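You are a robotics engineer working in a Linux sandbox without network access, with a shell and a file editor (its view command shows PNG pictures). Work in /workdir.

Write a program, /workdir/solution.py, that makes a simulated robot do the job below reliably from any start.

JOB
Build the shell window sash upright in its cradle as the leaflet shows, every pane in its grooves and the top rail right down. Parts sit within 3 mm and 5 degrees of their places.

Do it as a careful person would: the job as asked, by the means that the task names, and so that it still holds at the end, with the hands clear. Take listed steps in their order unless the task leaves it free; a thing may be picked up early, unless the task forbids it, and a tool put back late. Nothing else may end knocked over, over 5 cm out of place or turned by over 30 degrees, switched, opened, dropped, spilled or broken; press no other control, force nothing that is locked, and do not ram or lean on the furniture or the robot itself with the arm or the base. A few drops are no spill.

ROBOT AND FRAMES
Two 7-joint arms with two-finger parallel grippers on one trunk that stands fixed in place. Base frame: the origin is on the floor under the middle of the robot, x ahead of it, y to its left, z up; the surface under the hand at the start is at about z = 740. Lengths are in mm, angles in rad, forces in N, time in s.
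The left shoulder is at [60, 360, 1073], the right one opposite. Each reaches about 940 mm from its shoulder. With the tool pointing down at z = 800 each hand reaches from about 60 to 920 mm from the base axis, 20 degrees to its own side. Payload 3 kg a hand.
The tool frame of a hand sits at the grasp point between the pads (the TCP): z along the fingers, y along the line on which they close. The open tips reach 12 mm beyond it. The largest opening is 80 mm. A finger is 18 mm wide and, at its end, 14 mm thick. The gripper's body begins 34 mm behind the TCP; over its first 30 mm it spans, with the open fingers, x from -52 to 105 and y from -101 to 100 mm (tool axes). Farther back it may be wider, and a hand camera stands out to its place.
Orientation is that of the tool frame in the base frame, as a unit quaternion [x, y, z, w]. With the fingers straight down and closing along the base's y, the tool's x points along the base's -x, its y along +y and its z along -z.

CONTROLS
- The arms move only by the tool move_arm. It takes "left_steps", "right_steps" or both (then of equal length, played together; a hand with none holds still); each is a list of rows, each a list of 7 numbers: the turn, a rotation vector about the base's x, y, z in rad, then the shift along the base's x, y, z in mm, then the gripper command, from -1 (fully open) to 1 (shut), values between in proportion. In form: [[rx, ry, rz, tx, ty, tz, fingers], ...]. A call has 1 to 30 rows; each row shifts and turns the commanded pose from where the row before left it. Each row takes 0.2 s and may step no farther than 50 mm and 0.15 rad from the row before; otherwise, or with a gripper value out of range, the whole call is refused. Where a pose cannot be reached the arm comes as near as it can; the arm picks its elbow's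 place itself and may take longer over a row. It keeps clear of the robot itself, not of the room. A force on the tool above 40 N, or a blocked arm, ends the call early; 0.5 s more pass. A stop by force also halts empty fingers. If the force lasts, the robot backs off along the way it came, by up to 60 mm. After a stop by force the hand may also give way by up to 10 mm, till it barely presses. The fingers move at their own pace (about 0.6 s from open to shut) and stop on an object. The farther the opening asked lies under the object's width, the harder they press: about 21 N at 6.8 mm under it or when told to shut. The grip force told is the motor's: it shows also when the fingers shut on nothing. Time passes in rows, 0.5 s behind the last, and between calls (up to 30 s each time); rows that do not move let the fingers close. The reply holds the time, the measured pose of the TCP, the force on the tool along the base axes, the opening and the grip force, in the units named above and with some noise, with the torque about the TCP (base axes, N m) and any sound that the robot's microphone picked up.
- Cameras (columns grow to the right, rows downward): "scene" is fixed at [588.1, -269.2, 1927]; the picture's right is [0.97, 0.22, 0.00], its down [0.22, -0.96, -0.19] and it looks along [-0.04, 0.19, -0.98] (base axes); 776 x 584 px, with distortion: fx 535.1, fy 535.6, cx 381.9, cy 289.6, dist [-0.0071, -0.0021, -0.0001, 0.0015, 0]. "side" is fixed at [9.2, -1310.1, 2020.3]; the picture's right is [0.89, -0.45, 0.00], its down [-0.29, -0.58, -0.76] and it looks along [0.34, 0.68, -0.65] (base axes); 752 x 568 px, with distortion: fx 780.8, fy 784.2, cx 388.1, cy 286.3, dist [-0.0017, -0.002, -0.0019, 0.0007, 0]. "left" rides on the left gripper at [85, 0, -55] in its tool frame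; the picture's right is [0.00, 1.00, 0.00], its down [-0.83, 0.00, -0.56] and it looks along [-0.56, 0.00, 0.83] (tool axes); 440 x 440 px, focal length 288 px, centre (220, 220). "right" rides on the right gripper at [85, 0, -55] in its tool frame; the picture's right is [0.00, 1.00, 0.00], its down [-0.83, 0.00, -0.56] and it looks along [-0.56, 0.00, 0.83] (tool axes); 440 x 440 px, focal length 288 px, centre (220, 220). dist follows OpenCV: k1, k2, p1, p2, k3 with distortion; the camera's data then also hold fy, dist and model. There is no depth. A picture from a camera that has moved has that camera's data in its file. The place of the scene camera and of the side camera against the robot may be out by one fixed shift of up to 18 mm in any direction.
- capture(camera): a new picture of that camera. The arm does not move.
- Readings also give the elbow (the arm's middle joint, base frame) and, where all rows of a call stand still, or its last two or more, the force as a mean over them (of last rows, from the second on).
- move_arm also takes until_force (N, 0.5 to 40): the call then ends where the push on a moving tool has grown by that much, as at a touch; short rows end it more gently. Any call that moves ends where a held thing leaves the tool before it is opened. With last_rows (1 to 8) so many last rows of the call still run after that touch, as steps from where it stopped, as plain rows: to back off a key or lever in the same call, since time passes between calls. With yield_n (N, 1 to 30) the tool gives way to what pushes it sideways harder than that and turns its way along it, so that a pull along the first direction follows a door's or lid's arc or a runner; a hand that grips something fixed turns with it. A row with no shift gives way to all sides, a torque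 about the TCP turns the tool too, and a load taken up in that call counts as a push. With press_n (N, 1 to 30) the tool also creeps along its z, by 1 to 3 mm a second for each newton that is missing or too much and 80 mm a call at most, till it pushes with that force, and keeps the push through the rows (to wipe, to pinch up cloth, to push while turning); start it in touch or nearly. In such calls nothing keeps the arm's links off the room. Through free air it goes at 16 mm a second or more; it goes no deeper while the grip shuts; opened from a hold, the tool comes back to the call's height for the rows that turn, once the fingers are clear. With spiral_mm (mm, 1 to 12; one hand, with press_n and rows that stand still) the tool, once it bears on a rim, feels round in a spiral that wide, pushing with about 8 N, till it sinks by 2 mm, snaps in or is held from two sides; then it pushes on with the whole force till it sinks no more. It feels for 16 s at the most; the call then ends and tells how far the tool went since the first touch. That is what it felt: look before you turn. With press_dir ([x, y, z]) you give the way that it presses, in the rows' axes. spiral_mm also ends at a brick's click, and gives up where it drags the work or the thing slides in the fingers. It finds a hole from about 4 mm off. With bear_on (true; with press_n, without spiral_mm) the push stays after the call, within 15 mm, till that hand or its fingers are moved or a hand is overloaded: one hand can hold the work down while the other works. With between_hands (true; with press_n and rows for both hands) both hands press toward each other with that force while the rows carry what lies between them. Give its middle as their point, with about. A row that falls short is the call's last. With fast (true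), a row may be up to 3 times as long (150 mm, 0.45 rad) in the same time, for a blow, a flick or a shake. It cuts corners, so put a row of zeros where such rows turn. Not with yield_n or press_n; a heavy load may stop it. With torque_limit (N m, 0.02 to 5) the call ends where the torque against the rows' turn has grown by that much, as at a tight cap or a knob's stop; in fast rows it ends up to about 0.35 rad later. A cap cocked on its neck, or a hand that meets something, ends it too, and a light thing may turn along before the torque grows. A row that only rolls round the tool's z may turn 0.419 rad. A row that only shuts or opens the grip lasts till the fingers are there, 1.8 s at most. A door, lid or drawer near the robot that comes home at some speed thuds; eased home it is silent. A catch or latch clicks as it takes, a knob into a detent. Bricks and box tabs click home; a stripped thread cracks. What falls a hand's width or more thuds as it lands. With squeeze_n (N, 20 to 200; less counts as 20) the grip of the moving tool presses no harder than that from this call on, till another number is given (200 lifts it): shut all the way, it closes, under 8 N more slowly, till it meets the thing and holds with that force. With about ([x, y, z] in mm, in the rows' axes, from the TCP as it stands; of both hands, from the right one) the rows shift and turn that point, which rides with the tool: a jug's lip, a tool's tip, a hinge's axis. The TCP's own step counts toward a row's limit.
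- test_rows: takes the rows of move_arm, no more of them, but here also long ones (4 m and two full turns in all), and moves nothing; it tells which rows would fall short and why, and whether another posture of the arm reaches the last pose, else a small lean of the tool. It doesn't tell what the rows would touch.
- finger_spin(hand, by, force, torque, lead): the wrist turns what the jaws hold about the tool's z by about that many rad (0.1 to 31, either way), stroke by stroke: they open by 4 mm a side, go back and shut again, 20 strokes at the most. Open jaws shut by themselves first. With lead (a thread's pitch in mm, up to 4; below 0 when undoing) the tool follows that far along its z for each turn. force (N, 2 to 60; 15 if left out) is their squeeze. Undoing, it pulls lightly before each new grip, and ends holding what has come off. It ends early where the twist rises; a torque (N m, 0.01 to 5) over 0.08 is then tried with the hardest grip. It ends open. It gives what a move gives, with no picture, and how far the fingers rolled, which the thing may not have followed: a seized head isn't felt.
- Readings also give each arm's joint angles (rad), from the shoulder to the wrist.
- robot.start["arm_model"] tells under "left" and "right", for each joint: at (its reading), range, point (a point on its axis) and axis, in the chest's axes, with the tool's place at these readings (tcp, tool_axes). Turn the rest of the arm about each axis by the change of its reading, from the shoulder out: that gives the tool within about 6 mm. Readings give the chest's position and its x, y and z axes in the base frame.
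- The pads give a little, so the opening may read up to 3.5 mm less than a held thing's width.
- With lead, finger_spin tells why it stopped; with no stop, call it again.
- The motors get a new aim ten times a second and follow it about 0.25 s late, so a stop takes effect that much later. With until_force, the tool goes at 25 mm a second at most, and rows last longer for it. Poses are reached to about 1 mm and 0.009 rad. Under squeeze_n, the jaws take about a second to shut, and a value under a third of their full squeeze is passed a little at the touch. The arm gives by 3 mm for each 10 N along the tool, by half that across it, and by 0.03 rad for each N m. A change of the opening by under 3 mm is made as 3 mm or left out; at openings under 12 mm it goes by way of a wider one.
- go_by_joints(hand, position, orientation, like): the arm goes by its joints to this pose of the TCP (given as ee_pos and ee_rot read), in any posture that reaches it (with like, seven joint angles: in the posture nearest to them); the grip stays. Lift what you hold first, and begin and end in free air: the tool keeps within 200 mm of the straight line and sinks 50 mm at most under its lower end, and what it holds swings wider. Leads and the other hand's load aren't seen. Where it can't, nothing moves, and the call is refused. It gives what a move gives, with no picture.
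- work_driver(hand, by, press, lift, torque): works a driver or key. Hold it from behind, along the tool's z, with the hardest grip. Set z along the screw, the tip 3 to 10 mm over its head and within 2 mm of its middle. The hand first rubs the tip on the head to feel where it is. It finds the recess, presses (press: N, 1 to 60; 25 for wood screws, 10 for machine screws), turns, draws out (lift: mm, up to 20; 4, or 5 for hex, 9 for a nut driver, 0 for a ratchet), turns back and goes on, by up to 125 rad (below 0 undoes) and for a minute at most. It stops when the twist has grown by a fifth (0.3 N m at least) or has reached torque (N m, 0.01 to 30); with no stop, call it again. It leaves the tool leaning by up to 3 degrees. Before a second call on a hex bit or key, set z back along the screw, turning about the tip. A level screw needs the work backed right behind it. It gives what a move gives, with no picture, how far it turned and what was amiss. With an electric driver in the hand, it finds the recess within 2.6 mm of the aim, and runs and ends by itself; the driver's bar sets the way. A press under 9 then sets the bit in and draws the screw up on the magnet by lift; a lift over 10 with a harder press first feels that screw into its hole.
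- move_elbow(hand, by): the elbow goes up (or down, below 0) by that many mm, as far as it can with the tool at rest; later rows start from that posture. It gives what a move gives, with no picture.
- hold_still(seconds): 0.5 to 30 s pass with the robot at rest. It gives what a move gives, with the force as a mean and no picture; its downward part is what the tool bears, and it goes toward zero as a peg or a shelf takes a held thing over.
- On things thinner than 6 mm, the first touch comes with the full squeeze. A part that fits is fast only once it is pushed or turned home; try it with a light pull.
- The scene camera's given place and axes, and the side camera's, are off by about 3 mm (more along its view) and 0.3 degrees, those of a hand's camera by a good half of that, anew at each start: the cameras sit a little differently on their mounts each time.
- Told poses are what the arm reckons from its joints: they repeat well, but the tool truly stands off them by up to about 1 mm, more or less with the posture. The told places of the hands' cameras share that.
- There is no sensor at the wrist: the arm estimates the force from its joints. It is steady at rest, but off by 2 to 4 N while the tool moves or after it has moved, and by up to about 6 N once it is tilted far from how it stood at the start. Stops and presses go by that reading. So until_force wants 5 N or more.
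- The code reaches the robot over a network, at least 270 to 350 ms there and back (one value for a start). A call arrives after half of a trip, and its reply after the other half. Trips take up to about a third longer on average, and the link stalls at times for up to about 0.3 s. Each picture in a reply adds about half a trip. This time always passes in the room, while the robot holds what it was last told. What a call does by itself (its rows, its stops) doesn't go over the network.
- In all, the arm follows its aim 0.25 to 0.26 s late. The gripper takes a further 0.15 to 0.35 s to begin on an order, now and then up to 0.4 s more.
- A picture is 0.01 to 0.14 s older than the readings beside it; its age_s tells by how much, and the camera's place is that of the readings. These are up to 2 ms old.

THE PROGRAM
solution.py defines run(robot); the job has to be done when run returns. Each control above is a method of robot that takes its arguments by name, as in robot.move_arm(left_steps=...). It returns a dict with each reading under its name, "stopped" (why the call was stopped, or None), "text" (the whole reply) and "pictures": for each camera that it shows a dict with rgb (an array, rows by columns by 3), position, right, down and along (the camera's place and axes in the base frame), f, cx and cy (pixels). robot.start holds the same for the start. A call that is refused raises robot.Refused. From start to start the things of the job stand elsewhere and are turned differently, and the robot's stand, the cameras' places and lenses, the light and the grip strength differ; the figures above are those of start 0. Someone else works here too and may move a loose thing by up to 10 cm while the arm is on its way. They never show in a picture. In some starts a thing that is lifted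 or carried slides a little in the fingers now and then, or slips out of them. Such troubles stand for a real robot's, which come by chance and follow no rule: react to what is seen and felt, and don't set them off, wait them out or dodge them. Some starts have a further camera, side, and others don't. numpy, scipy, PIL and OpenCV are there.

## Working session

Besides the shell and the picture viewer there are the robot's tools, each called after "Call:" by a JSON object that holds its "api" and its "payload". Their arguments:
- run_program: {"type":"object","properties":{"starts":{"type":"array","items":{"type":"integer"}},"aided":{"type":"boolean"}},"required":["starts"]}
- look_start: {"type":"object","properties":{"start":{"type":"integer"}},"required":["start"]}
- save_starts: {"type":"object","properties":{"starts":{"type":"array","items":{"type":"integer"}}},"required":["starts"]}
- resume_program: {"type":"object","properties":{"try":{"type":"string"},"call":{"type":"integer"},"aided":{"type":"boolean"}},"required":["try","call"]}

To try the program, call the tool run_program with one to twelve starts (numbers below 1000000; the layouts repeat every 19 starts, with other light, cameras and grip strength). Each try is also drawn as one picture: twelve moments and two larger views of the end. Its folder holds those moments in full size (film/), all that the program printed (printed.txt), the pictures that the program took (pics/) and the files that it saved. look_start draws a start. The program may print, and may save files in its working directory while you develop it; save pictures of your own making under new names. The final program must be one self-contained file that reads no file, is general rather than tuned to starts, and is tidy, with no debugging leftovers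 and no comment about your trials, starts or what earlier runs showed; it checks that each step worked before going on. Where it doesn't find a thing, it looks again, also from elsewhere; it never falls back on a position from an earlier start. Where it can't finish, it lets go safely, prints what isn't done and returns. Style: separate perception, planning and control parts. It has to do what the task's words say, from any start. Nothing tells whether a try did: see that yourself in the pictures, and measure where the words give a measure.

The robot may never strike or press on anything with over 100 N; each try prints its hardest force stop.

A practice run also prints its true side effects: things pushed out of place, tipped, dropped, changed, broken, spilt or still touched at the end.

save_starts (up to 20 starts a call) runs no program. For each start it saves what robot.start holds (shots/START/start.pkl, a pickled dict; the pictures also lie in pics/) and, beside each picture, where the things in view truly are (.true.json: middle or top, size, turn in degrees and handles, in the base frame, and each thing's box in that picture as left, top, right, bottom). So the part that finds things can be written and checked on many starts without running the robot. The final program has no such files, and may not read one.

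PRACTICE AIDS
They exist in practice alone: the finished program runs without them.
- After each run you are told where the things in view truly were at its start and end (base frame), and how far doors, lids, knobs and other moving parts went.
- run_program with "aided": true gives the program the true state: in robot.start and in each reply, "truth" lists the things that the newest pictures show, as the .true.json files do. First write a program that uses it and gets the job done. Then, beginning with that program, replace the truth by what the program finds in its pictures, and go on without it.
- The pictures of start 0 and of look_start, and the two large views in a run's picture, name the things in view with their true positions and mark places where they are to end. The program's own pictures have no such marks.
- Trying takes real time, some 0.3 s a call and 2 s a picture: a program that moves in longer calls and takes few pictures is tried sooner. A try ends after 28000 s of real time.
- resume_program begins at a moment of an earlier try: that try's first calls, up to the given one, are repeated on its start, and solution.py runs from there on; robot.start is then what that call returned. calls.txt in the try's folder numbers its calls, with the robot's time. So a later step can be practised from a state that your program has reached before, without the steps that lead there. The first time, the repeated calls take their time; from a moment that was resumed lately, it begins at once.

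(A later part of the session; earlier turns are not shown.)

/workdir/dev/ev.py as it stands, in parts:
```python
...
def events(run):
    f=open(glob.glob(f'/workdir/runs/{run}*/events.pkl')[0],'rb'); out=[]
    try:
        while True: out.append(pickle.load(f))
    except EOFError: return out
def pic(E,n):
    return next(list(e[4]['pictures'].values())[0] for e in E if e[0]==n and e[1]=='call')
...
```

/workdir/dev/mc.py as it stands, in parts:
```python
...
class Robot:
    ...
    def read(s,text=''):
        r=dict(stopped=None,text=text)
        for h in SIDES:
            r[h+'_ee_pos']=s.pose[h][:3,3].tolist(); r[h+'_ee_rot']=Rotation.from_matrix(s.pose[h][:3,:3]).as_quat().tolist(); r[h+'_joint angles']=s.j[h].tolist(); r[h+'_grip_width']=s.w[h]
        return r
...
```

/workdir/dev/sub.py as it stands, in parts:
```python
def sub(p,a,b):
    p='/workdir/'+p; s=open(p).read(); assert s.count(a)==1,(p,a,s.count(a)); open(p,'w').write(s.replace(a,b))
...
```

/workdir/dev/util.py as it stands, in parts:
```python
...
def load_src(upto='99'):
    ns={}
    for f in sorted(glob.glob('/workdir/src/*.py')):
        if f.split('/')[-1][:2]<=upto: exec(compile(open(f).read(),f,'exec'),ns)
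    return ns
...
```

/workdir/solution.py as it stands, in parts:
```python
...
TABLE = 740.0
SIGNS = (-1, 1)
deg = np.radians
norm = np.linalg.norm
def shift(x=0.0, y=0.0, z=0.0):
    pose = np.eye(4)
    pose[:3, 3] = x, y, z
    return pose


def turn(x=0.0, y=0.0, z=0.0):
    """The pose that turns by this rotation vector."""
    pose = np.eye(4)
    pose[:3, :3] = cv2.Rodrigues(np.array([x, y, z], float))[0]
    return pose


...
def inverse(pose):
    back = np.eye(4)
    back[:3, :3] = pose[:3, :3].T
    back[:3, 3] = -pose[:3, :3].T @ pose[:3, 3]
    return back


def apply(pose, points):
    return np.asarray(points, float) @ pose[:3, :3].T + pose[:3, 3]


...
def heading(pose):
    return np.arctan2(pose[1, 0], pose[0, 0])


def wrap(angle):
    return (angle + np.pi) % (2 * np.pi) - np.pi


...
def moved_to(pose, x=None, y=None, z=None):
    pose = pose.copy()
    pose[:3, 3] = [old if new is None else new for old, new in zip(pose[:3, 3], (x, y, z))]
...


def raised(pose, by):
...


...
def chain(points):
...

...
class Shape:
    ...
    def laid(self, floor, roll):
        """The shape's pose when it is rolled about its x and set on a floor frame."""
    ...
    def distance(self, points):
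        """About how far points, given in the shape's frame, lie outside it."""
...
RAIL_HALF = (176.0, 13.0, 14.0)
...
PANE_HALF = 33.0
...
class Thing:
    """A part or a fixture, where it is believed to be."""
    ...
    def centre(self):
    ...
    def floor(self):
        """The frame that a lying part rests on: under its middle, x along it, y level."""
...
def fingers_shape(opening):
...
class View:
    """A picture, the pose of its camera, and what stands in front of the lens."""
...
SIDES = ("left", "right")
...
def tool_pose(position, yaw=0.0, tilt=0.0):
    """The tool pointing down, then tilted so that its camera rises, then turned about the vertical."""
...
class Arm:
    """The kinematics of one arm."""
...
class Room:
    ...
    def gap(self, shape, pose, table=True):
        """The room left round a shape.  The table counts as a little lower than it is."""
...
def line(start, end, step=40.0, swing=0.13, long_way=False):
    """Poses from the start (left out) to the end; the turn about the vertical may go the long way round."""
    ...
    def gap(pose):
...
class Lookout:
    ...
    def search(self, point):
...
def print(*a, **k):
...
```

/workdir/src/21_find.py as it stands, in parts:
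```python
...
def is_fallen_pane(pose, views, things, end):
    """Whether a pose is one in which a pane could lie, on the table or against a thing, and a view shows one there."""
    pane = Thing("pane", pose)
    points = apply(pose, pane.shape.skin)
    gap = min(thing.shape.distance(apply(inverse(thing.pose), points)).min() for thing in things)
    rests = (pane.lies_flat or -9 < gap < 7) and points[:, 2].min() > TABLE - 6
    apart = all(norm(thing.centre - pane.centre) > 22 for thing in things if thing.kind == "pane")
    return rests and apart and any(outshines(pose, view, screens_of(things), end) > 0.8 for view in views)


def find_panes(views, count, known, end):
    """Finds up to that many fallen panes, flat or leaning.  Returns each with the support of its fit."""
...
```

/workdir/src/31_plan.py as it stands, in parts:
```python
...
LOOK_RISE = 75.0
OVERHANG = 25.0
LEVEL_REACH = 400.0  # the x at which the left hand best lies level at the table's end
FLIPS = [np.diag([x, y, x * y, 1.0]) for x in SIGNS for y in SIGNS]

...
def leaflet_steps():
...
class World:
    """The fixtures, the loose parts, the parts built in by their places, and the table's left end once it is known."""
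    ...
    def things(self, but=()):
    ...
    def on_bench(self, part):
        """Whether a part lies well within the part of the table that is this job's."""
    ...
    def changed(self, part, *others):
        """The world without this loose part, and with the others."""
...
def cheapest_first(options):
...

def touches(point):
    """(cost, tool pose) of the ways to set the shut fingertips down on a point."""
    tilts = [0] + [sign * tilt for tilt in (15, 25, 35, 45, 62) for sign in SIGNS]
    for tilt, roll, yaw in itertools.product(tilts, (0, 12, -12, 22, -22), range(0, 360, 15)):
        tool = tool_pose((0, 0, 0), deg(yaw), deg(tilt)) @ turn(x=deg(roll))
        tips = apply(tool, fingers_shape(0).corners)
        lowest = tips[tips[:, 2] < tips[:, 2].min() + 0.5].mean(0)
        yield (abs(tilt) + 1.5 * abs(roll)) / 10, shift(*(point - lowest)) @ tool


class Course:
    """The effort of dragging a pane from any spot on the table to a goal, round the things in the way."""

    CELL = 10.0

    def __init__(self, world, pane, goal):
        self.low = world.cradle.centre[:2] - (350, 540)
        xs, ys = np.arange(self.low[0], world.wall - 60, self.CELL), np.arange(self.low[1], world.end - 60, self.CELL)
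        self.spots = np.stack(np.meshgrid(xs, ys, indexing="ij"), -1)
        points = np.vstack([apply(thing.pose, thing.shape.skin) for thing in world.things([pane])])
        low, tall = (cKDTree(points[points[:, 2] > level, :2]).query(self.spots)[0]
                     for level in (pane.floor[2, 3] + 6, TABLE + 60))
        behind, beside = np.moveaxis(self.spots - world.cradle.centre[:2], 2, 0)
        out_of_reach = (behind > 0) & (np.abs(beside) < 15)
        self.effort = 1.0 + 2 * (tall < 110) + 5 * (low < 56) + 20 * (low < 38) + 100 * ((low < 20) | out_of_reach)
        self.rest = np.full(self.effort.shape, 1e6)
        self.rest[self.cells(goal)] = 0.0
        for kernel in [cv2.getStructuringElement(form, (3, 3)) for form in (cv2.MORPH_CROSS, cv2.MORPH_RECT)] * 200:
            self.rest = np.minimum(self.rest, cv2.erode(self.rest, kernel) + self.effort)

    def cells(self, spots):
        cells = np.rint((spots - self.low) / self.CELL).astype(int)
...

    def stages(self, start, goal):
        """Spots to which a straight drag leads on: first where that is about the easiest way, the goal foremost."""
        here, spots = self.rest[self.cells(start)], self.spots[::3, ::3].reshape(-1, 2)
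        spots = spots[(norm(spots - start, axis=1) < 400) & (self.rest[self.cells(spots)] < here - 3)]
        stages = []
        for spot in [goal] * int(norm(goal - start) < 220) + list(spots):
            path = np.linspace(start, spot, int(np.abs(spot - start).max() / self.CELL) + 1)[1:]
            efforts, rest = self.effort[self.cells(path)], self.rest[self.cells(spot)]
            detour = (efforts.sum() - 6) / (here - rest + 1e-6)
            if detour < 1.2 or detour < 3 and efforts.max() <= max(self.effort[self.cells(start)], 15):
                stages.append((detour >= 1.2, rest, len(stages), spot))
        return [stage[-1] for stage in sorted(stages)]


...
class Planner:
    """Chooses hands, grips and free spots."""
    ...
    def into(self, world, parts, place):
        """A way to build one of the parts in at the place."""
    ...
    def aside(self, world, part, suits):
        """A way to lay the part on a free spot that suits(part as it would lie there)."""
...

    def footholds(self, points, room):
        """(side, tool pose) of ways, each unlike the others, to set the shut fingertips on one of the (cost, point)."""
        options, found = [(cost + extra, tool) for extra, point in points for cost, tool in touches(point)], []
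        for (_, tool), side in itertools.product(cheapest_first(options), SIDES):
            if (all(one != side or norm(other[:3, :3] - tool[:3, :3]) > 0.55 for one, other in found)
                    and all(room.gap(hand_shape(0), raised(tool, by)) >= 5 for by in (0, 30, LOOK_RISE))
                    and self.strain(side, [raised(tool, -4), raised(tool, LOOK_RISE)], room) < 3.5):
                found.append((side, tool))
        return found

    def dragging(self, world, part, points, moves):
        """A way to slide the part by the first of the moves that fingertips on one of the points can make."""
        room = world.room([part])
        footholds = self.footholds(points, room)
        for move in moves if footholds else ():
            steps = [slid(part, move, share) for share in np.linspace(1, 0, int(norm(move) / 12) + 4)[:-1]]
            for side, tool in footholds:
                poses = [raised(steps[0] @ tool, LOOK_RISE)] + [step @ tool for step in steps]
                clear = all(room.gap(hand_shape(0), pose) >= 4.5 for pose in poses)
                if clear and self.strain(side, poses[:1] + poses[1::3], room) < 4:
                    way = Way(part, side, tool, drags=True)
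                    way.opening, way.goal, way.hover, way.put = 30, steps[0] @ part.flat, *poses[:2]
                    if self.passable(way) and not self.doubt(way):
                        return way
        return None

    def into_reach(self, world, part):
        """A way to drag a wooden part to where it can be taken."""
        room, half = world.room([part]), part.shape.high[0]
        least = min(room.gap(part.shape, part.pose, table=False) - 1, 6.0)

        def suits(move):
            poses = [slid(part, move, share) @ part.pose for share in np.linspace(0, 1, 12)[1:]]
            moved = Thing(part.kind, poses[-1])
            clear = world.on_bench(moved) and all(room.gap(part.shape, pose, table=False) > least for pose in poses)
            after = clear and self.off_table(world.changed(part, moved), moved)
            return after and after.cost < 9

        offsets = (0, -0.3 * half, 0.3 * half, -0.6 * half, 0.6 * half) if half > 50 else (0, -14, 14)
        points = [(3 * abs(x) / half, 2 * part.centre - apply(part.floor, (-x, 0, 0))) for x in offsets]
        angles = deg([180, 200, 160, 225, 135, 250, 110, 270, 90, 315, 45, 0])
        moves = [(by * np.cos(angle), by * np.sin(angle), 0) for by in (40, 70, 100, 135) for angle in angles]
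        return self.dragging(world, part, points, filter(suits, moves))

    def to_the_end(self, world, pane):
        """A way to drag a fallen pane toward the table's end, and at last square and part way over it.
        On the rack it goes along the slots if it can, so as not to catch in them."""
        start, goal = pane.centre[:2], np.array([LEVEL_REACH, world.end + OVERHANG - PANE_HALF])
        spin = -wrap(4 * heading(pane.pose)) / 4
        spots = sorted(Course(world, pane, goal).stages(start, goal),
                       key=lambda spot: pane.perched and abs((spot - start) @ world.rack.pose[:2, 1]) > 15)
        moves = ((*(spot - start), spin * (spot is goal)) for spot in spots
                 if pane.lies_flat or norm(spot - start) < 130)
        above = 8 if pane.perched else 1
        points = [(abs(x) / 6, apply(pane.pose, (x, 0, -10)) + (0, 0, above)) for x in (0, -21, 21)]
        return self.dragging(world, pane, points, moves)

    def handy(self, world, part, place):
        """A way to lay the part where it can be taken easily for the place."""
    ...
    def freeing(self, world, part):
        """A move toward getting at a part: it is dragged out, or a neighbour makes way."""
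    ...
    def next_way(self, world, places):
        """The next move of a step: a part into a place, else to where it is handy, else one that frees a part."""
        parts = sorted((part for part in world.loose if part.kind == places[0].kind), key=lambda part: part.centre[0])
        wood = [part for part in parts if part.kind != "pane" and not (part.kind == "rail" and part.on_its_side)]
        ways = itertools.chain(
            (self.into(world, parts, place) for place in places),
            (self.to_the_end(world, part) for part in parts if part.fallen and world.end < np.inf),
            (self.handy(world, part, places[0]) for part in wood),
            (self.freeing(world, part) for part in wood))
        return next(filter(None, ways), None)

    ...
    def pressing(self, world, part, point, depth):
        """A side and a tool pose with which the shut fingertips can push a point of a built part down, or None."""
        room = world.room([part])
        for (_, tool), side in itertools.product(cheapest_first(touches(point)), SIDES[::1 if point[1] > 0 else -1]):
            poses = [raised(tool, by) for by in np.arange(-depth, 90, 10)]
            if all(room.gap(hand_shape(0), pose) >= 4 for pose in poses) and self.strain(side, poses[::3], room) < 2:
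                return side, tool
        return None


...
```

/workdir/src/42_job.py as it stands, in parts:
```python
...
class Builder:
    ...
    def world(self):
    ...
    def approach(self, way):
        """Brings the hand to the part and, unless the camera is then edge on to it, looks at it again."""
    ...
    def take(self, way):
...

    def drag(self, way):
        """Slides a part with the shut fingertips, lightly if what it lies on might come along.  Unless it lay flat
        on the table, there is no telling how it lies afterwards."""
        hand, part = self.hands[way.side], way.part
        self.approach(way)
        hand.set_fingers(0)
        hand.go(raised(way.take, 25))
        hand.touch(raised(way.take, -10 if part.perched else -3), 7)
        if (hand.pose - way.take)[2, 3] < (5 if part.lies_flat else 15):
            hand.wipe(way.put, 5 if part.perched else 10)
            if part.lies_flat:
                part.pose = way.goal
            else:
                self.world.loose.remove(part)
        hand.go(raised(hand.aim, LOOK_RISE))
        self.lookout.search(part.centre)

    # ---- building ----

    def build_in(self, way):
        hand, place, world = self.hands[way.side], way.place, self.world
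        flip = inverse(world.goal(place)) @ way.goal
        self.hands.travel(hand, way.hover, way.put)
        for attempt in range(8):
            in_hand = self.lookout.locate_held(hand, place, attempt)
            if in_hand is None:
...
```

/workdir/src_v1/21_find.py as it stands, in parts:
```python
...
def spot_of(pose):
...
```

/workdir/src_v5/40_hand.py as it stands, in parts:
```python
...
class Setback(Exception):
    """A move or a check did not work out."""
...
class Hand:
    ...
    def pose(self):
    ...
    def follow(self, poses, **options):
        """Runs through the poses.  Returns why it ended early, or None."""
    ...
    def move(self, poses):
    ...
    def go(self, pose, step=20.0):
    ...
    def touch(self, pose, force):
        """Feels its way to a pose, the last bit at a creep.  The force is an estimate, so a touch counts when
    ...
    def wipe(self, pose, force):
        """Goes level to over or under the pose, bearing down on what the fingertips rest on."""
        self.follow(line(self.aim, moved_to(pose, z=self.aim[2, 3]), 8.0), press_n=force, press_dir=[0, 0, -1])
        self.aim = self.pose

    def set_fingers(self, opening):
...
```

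View /workdir/v/a.png

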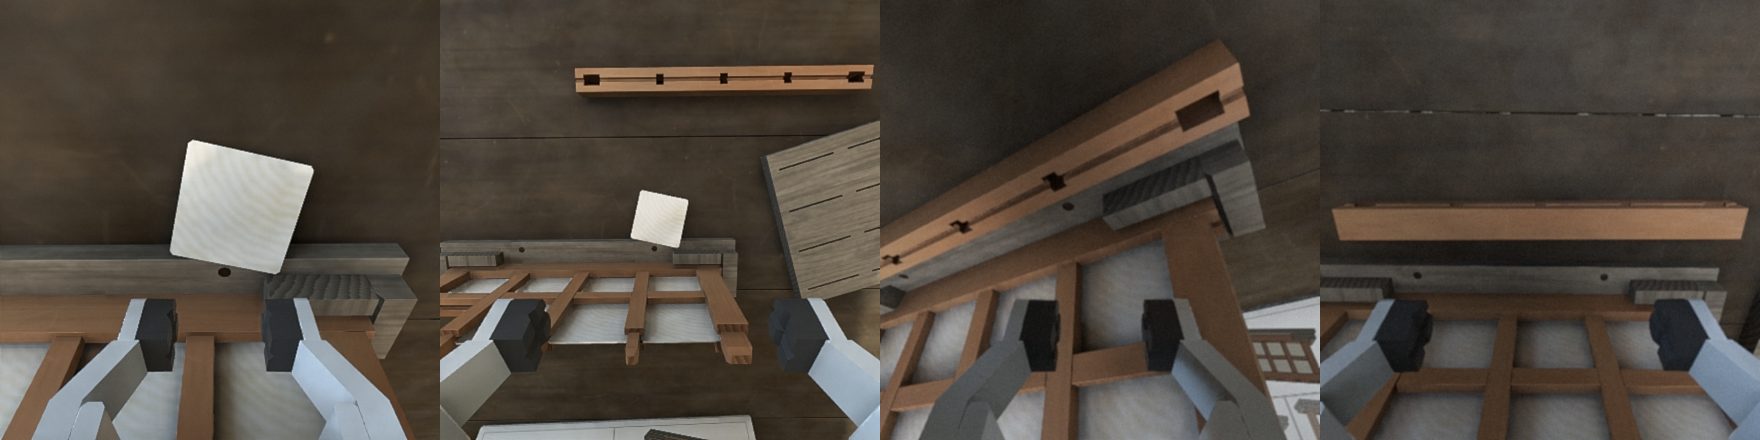

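```bash
cd /workdir && rm -rf src_v6 && cp -r src src_v6 && cd dev && cat > e.py <<'EOF'
from sub import *
sub('src/21_find.py', '''    gap = min(thing.shape.distance(apply(inverse(thing.pose), points)).min() for thing in things)
    rests = (pane.lies_flat or -9 < gap < 7) and points[:, 2].min() > TABLE - 6
''', '''    gap, lifted_gap = (min(thing.shape.distance(apply(inverse(thing.pose), some)).min() for thing in things)
                       for some in (points, points + (0, 0, 6)))
    rests = (pane.lies_flat or gap < 7) and lifted_gap > -5 and points[:, 2].min() > TABLE - 6
''')
sub('src/31_plan.py', '''def touches(point):
    """(cost, tool pose) of the ways to set the shut fingertips down on a point."""
    tilts = [0] + [sign * tilt for tilt in (15, 25, 35, 45, 62) for sign in SIGNS]
    for tilt, roll, yaw in itertools.product(tilts, (0, 12, -12, 22, -22), range(0, 360, 15)):
        tool = tool_pose((0, 0, 0), deg(yaw), deg(tilt)) @ turn(x=deg(roll))
        tips = apply(tool, fingers_shape(0).corners)
        lowest = tips[tips[:, 2] < tips[:, 2].min() + 0.5].mean(0)
        yield (abs(tilt) + 1.5 * abs(roll)) / 10, shift(*(point - lowest)) @ tool
''', '''def touches(points, ahead=np.zeros(3)):
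    """The tool poses, cheapest first, that set the shut fingertips down on one of the (cost, point): with their
    middle or, if a direction is given, with their hind end."""
    tilts, options = [0] + [sign * tilt for tilt in (15, 25, 35, 45, 62) for sign in SIGNS], []
    for tilt, roll, yaw in itertools.product(tilts, (0, 12, -12, 22, -22), range(0, 360, 15)):
        tool = tool_pose((0, 0, 0), deg(yaw), deg(tilt)) @ turn(x=deg(roll))
        tips = apply(tool, fingers_shape(0).corners)
        sole = tips[tips[:, 2] < tips[:, 2].min() + 0.5]
        contact = sole.mean(0) + ahead * ((sole - sole.mean(0)) @ ahead).min()
        cost = (abs(tilt) + 1.5 * abs(roll)) / 10
        options += [(cost + extra, shift(*(point - contact)) @ tool) for extra, point in points]
    return [tool for _, tool in cheapest_first(options)]
''')
sub('src/31_plan.py', '''    """The effort of dragging a pane from any spot on the table to a goal, round the things in the way."""

    CELL = 10.0

    def __init__(self, world, pane, goal):
        self.low''', '''    """The effort of dragging a pane from any spot to the table's end, round the things in the way."""

    CELL = 10.0

    def __init__(self, world, pane):
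        self.start, self.goal = pane.centre[:2], np.array([LEVEL_REACH, world.end + OVERHANG - PANE_HALF])
        self.low''')
sub('src/31_plan.py', '''        self.rest[self.cells(goal)] = 0.0
''', '''        self.rest[self.cells(self.goal)] = 0.0
''')
sub('src/31_plan.py', '''cv2.erode(self.rest, kernel) + self.effort)
''', '''cv2.erode(self.rest, kernel) + self.effort)
        self.total = self.rest[self.cells(self.start)]
''')
sub('src/31_plan.py', '''    def stages(self, start, goal):
        """Spots to which a straight drag leads on: first where that is about the easiest way, the goal foremost."""
        here, spots = self.rest[self.cells(start)], self.spots[::3, ::3].reshape(-1, 2)
''', '''    def stages(self):
        """Spots to which a straight drag leads on: first where that is about the easiest way, the goal foremost."""
        start, goal, here, spots = self.start, self.goal, self.total, self.spots[::3, ::3].reshape(-1, 2)
''')
sub('src/31_plan.py', '''    def footholds(self, points, room):
        """(side, tool pose) of ways, each unlike the others, to set the shut fingertips on one of the (cost, point)."""
        options, found = [(cost + extra, tool) for extra, point in points for cost, tool in touches(point)], []
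        for (_, tool), side in itertools.product(cheapest_first(options), SIDES):
''', '''    def footholds(self, tools, room):
        """(side, tool pose) for those of the poses, each unlike the others, that the shut fingertips can get to."""
        found = []
        for tool, side in itertools.product(tools, SIDES):
''')
sub('src/31_plan.py', '''    def dragging(self, world, part, points, moves):
        """A way to slide the part by the first of the moves that fingertips on one of the points can make."""
        room = world.room([part])
        footholds = self.footholds(points, room)
''', '''    def dragging(self, world, part, tools, moves):
        """A way to draw the part along by the first of the moves that can be made from one of the tool poses."""
        room = world.room([part])
        footholds = self.footholds(tools, room)
''')
sub('src/31_plan.py', '''        return self.dragging(world, part, points, filter(suits, moves))
''', '''        return self.dragging(world, part, touches(points), filter(suits, moves))

    def rolling(self, world, rail):
        """A way to roll a rail over by a quarter turn, by drawing an upper edge of it outward."""
        floor, room, (_, y, z) = rail.floor, world.room([rail]), RAIL_HALF
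        for sign in sorted(SIGNS, key=lambda one: abs(apply(floor, (0, one * z, 0))[0] - world.lane + 40)):
            rolled, ahead = Thing("rail", rail.shape.laid(floor @ shift(y=sign * (y + z)), 0)), sign * floor[:3, 1]
            if world.on_bench(rolled) and room.gap(rolled.shape, rolled.pose, table=False) > 8:
                points = [(abs(x) / 40, apply(floor, (x, sign * (z - 6), 2 * y))) for x in (0, 50, -50, 110, -110)]
                way = self.dragging(world, rail, touches(points, ahead), [(*(ROLL_STROKE * ahead[:2]), 0)])
                if way:
                    return way
        return None

    def righting(self, world, rail):
        """A move toward getting a rail off its side: it is rolled, or else brought to where it can be."""
        return (self.rolling(world, rail)
                or self.aside(world, rail, lambda moved: self.rolling(world.changed(rail, moved), moved))
                or self.freeing(world, rail))

    def making_way(self, world, pane):
        """A way to lay aside a wooden part that a fallen pane would have to be dragged far round."""
        total = Course(world, pane).total
        for part in world.loose:
            least = total if part.kind == "pane" else Course(world.changed(part), pane).total
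            way = total > least + 30 and self.aside(
                world, part, lambda moved: Course(world.changed(part, moved), pane).total < least + 10)
            if way:
                return way
        return None
''')
sub('src/31_plan.py', '''        start, goal = pane.centre[:2], np.array([LEVEL_REACH, world.end + OVERHANG - PANE_HALF])
        spin = -wrap(4 * heading(pane.pose)) / 4
        spots = sorted(Course(world, pane, goal).stages(start, goal),
                       key=lambda spot: pane.perched and abs((spot - start) @ world.rack.pose[:2, 1]) > 15)
        moves = ((*(spot - start), spin * (spot is goal)) for spot in spots
                 if pane.lies_flat or norm(spot - start) < 130)
''', '''        course, spin = Course(world, pane), -wrap(4 * heading(pane.pose)) / 4
        moves = [(*(spot - course.start), spin * (spot is course.goal)) for spot in course.stages()
                 if pane.lies_flat or norm(spot - course.start) < 130]
        moves.sort(key=lambda move: pane.perched and abs(move[:2] @ world.rack.pose[:2, 1]) > 15)
''')
sub('src/31_plan.py', '''        return self.dragging(world, pane, points, moves)
''', '''        return self.dragging(world, pane, touches(points), moves)
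''')
sub('src/31_plan.py', '''        wood = [part for part in parts if part.kind != "pane" and not (part.kind == "rail" and part.on_its_side)]
        ways = itertools.chain(
            (self.into(world, parts, place) for place in places),
            (self.to_the_end(world, part) for part in parts if part.fallen and world.end < np.inf),
            (self.handy(world, part, places[0]) for part in wood),
            (self.freeing(world, part) for part in wood))
''', '''        fallen = [part for part in parts if part.fallen and world.end < np.inf]
        toppled = [part for part in parts if part.kind == "rail" and part.on_its_side]
        wood = [part for part in parts if part.kind != "pane" and part not in toppled]
        ways = itertools.chain(
            (self.into(world, parts, place) for place in places),
            (self.making_way(world, part) or self.to_the_end(world, part) for part in fallen),
            (self.handy(world, part, places[0]) for part in wood),
            (self.freeing(world, part) for part in wood),
            (self.righting(world, part) for part in toppled))
''')
sub('src/31_plan.py', '''        for (_, tool), side in itertools.product(cheapest_first(touches(point)), SIDES[::1 if point[1] > 0 else -1]):
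''', '''        for tool, side in itertools.product(touches([(0, point)]), SIDES[::1 if point[1] > 0 else -1]):
''')
sub('src/31_plan.py', '''OVERHANG = 25.0
''', '''OVERHANG = 25.0
ROLL_STROKE = 32.0
''')
sub('src/40_hand.py', '''        self.follow(line(self.aim, moved_to(pose, z=self.aim[2, 3]), 8.0), press_n=force, press_dir=[0, 0, -1])
''', '''        end = moved_to(pose, z=self.aim[2, 3])
        step = np.clip(norm((end - self.aim)[:3, 3]) / 12, 2.0, 8.0)
        self.follow(line(self.aim, end, step), press_n=force, press_dir=[0, 0, -1])
''')
import re
p='/workdir/src/42_job.py'; s=open(p).read()
a=s.index('    def drag(self, way):'); b=s.index('    # ---- building ----')
s=s[:a]+'''    def drag(self, way):
        """Draws a part along with the shut fingertips, lightly if what it lies on might come along.  Only a pane
        that lies flat is sure to slide; anything else may tip or roll, and has to be found anew."""
        hand, part = self.hands[way.side], way.part
        self.approach(way)
        hand.set_fingers(0)
        hand.go(raised(way.take, 25))
        hand.touch(raised(way.take, -10 if part.perched else -3), 7)
        height = (hand.pose - way.take)[2, 3]
        landed = height < (5 if part.lies_flat and part.kind != "pane" else 15)
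        if landed:
            hand.wipe(way.put, 5 if part.perched else 10)
        if part.kind == "pane" and part.lies_flat and height < 5:
            part.pose = way.goal
        else:
            self.world.loose.remove(part)
        hand.go(raised(hand.aim, LOOK_RISE))
        if not landed:
            raise Setback(f"the fingers met something on the way to a {part.kind}")
        self.lookout.search(way.goal[:3, 3])

'''+s[b:]
open(p,'w').write(s)
EOF
python e.py; awk 'length>120' ../src/*.py; python -m pyflakes ../solution.py 2>/dev/null | head -3; python resume.py 032_start87 381; cat > t6.py <<'EOF'
from ev import *
import time
S=load_src(); globals().update(S); np.set_printoptions(precision=1,suppress=True)
def world_at(run,n):
    E=events(run); st=[e[2] for e in E if e[1]=='state' and e[0]==n][0]
    w=World({k:Thing(k,p) for k,p in st['fixtures'].items()},[Thing(*x) for x in st['loose']],end=st['end']); steps=leaflet_steps()
    for s in steps:
        for p in s:
            if p.name in st['built']: w.built[p]=Thing(p.kind,w.goal(p))
    return E,st,w,steps,Planner({h:Arm(E[0][2],h) for h in SIDES})
def show(way): return way and (way.part.kind,'drag' if way.drags else 'carry',way.side,way.take[:3,3],way.take[:3,2],way.goal[:3,3])
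if __name__=='__main__':
    E,st,w,steps,pl=world_at('032_start87',381); r=w.loose[0]; r.pose=r.shape.laid(moved_to(spot_of(r.pose),494,-23),deg(90))
    t=time.time(); print(show(pl.next_way(w,steps[6])),time.time()-t)
    E,st,w,steps,pl=world_at('032_start95',342); pane=[p for p in w.loose if p.kind=='pane'][0]; w.loose.remove(pane)
    for n in (345,352):
        v=View(pic(E,n),st['hands']['left'][0],80.); ps=find_panes([v],1,w.things(),w.end); print(n,[(p.centre,p.pose[:3,1].round(2),s) for p,s in ps.items()])
    w.loose+=list(ps); t=time.time(); print(show(pl.next_way(w,steps[5][-1:])),time.time()-t)
EOF
python t6.py
```

```text
2448 solution.py
('rail', 'drag', 'left', array([478.4, -23.1, 778.2]), array([ 0.,  0., -1.]), array([462. , -23.2, 753. ])) 31.14349389076233
345 [(array([511.2,  96.8, 750.2]), array([-0.2, -0. ,  1. ]), np.float64(1.0))]
352 [(array([511.1,  97.2, 753.3]), array([-0.2,  0. ,  1. ]), np.float64(1.0))]
('rail', 'carry', 'right', array([340.1, 174.6, 757. ]), array([ 0.,  0., -1.]), array([339.9, -36. , 754. ])) 0.44379162788391113
```

```bash
cd /workdir && ls && cat mk.sh && wc -l src/*.py && ls runs | tail -8
```

```text
__pycache__
dev
mk.sh
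pics
runs
shots
solution.py
solution_025.py
src
src_v1
src_v2
src_v3
src_v4
src_v5
src_v6
start0
v
#!/bin/bash
cd /workdir; cat src/*.py > solution.py
if [ "$1" != final ]; then cat dev/hook.py >> solution.py; fi
if [ -n "$1" ] && [ "$1" != final ]; then cat "$1" >> solution.py; fi
python -m py_compile solution.py && wc -l solution.py
    20 src/00_head.py
   348 src/10_geometry.py
   218 src/20_fit.py
   281 src/21_find.py
    96 src/22_track.py
   228 src/30_arm.py
   511 src/31_plan.py
   204 src/40_hand.py
   200 src/41_eyes.py
   252 src/42_job.py
  2358 total
032_start91
032_start92
032_start93
032_start94
032_start95
032_start96
032_start97
032_start98
```

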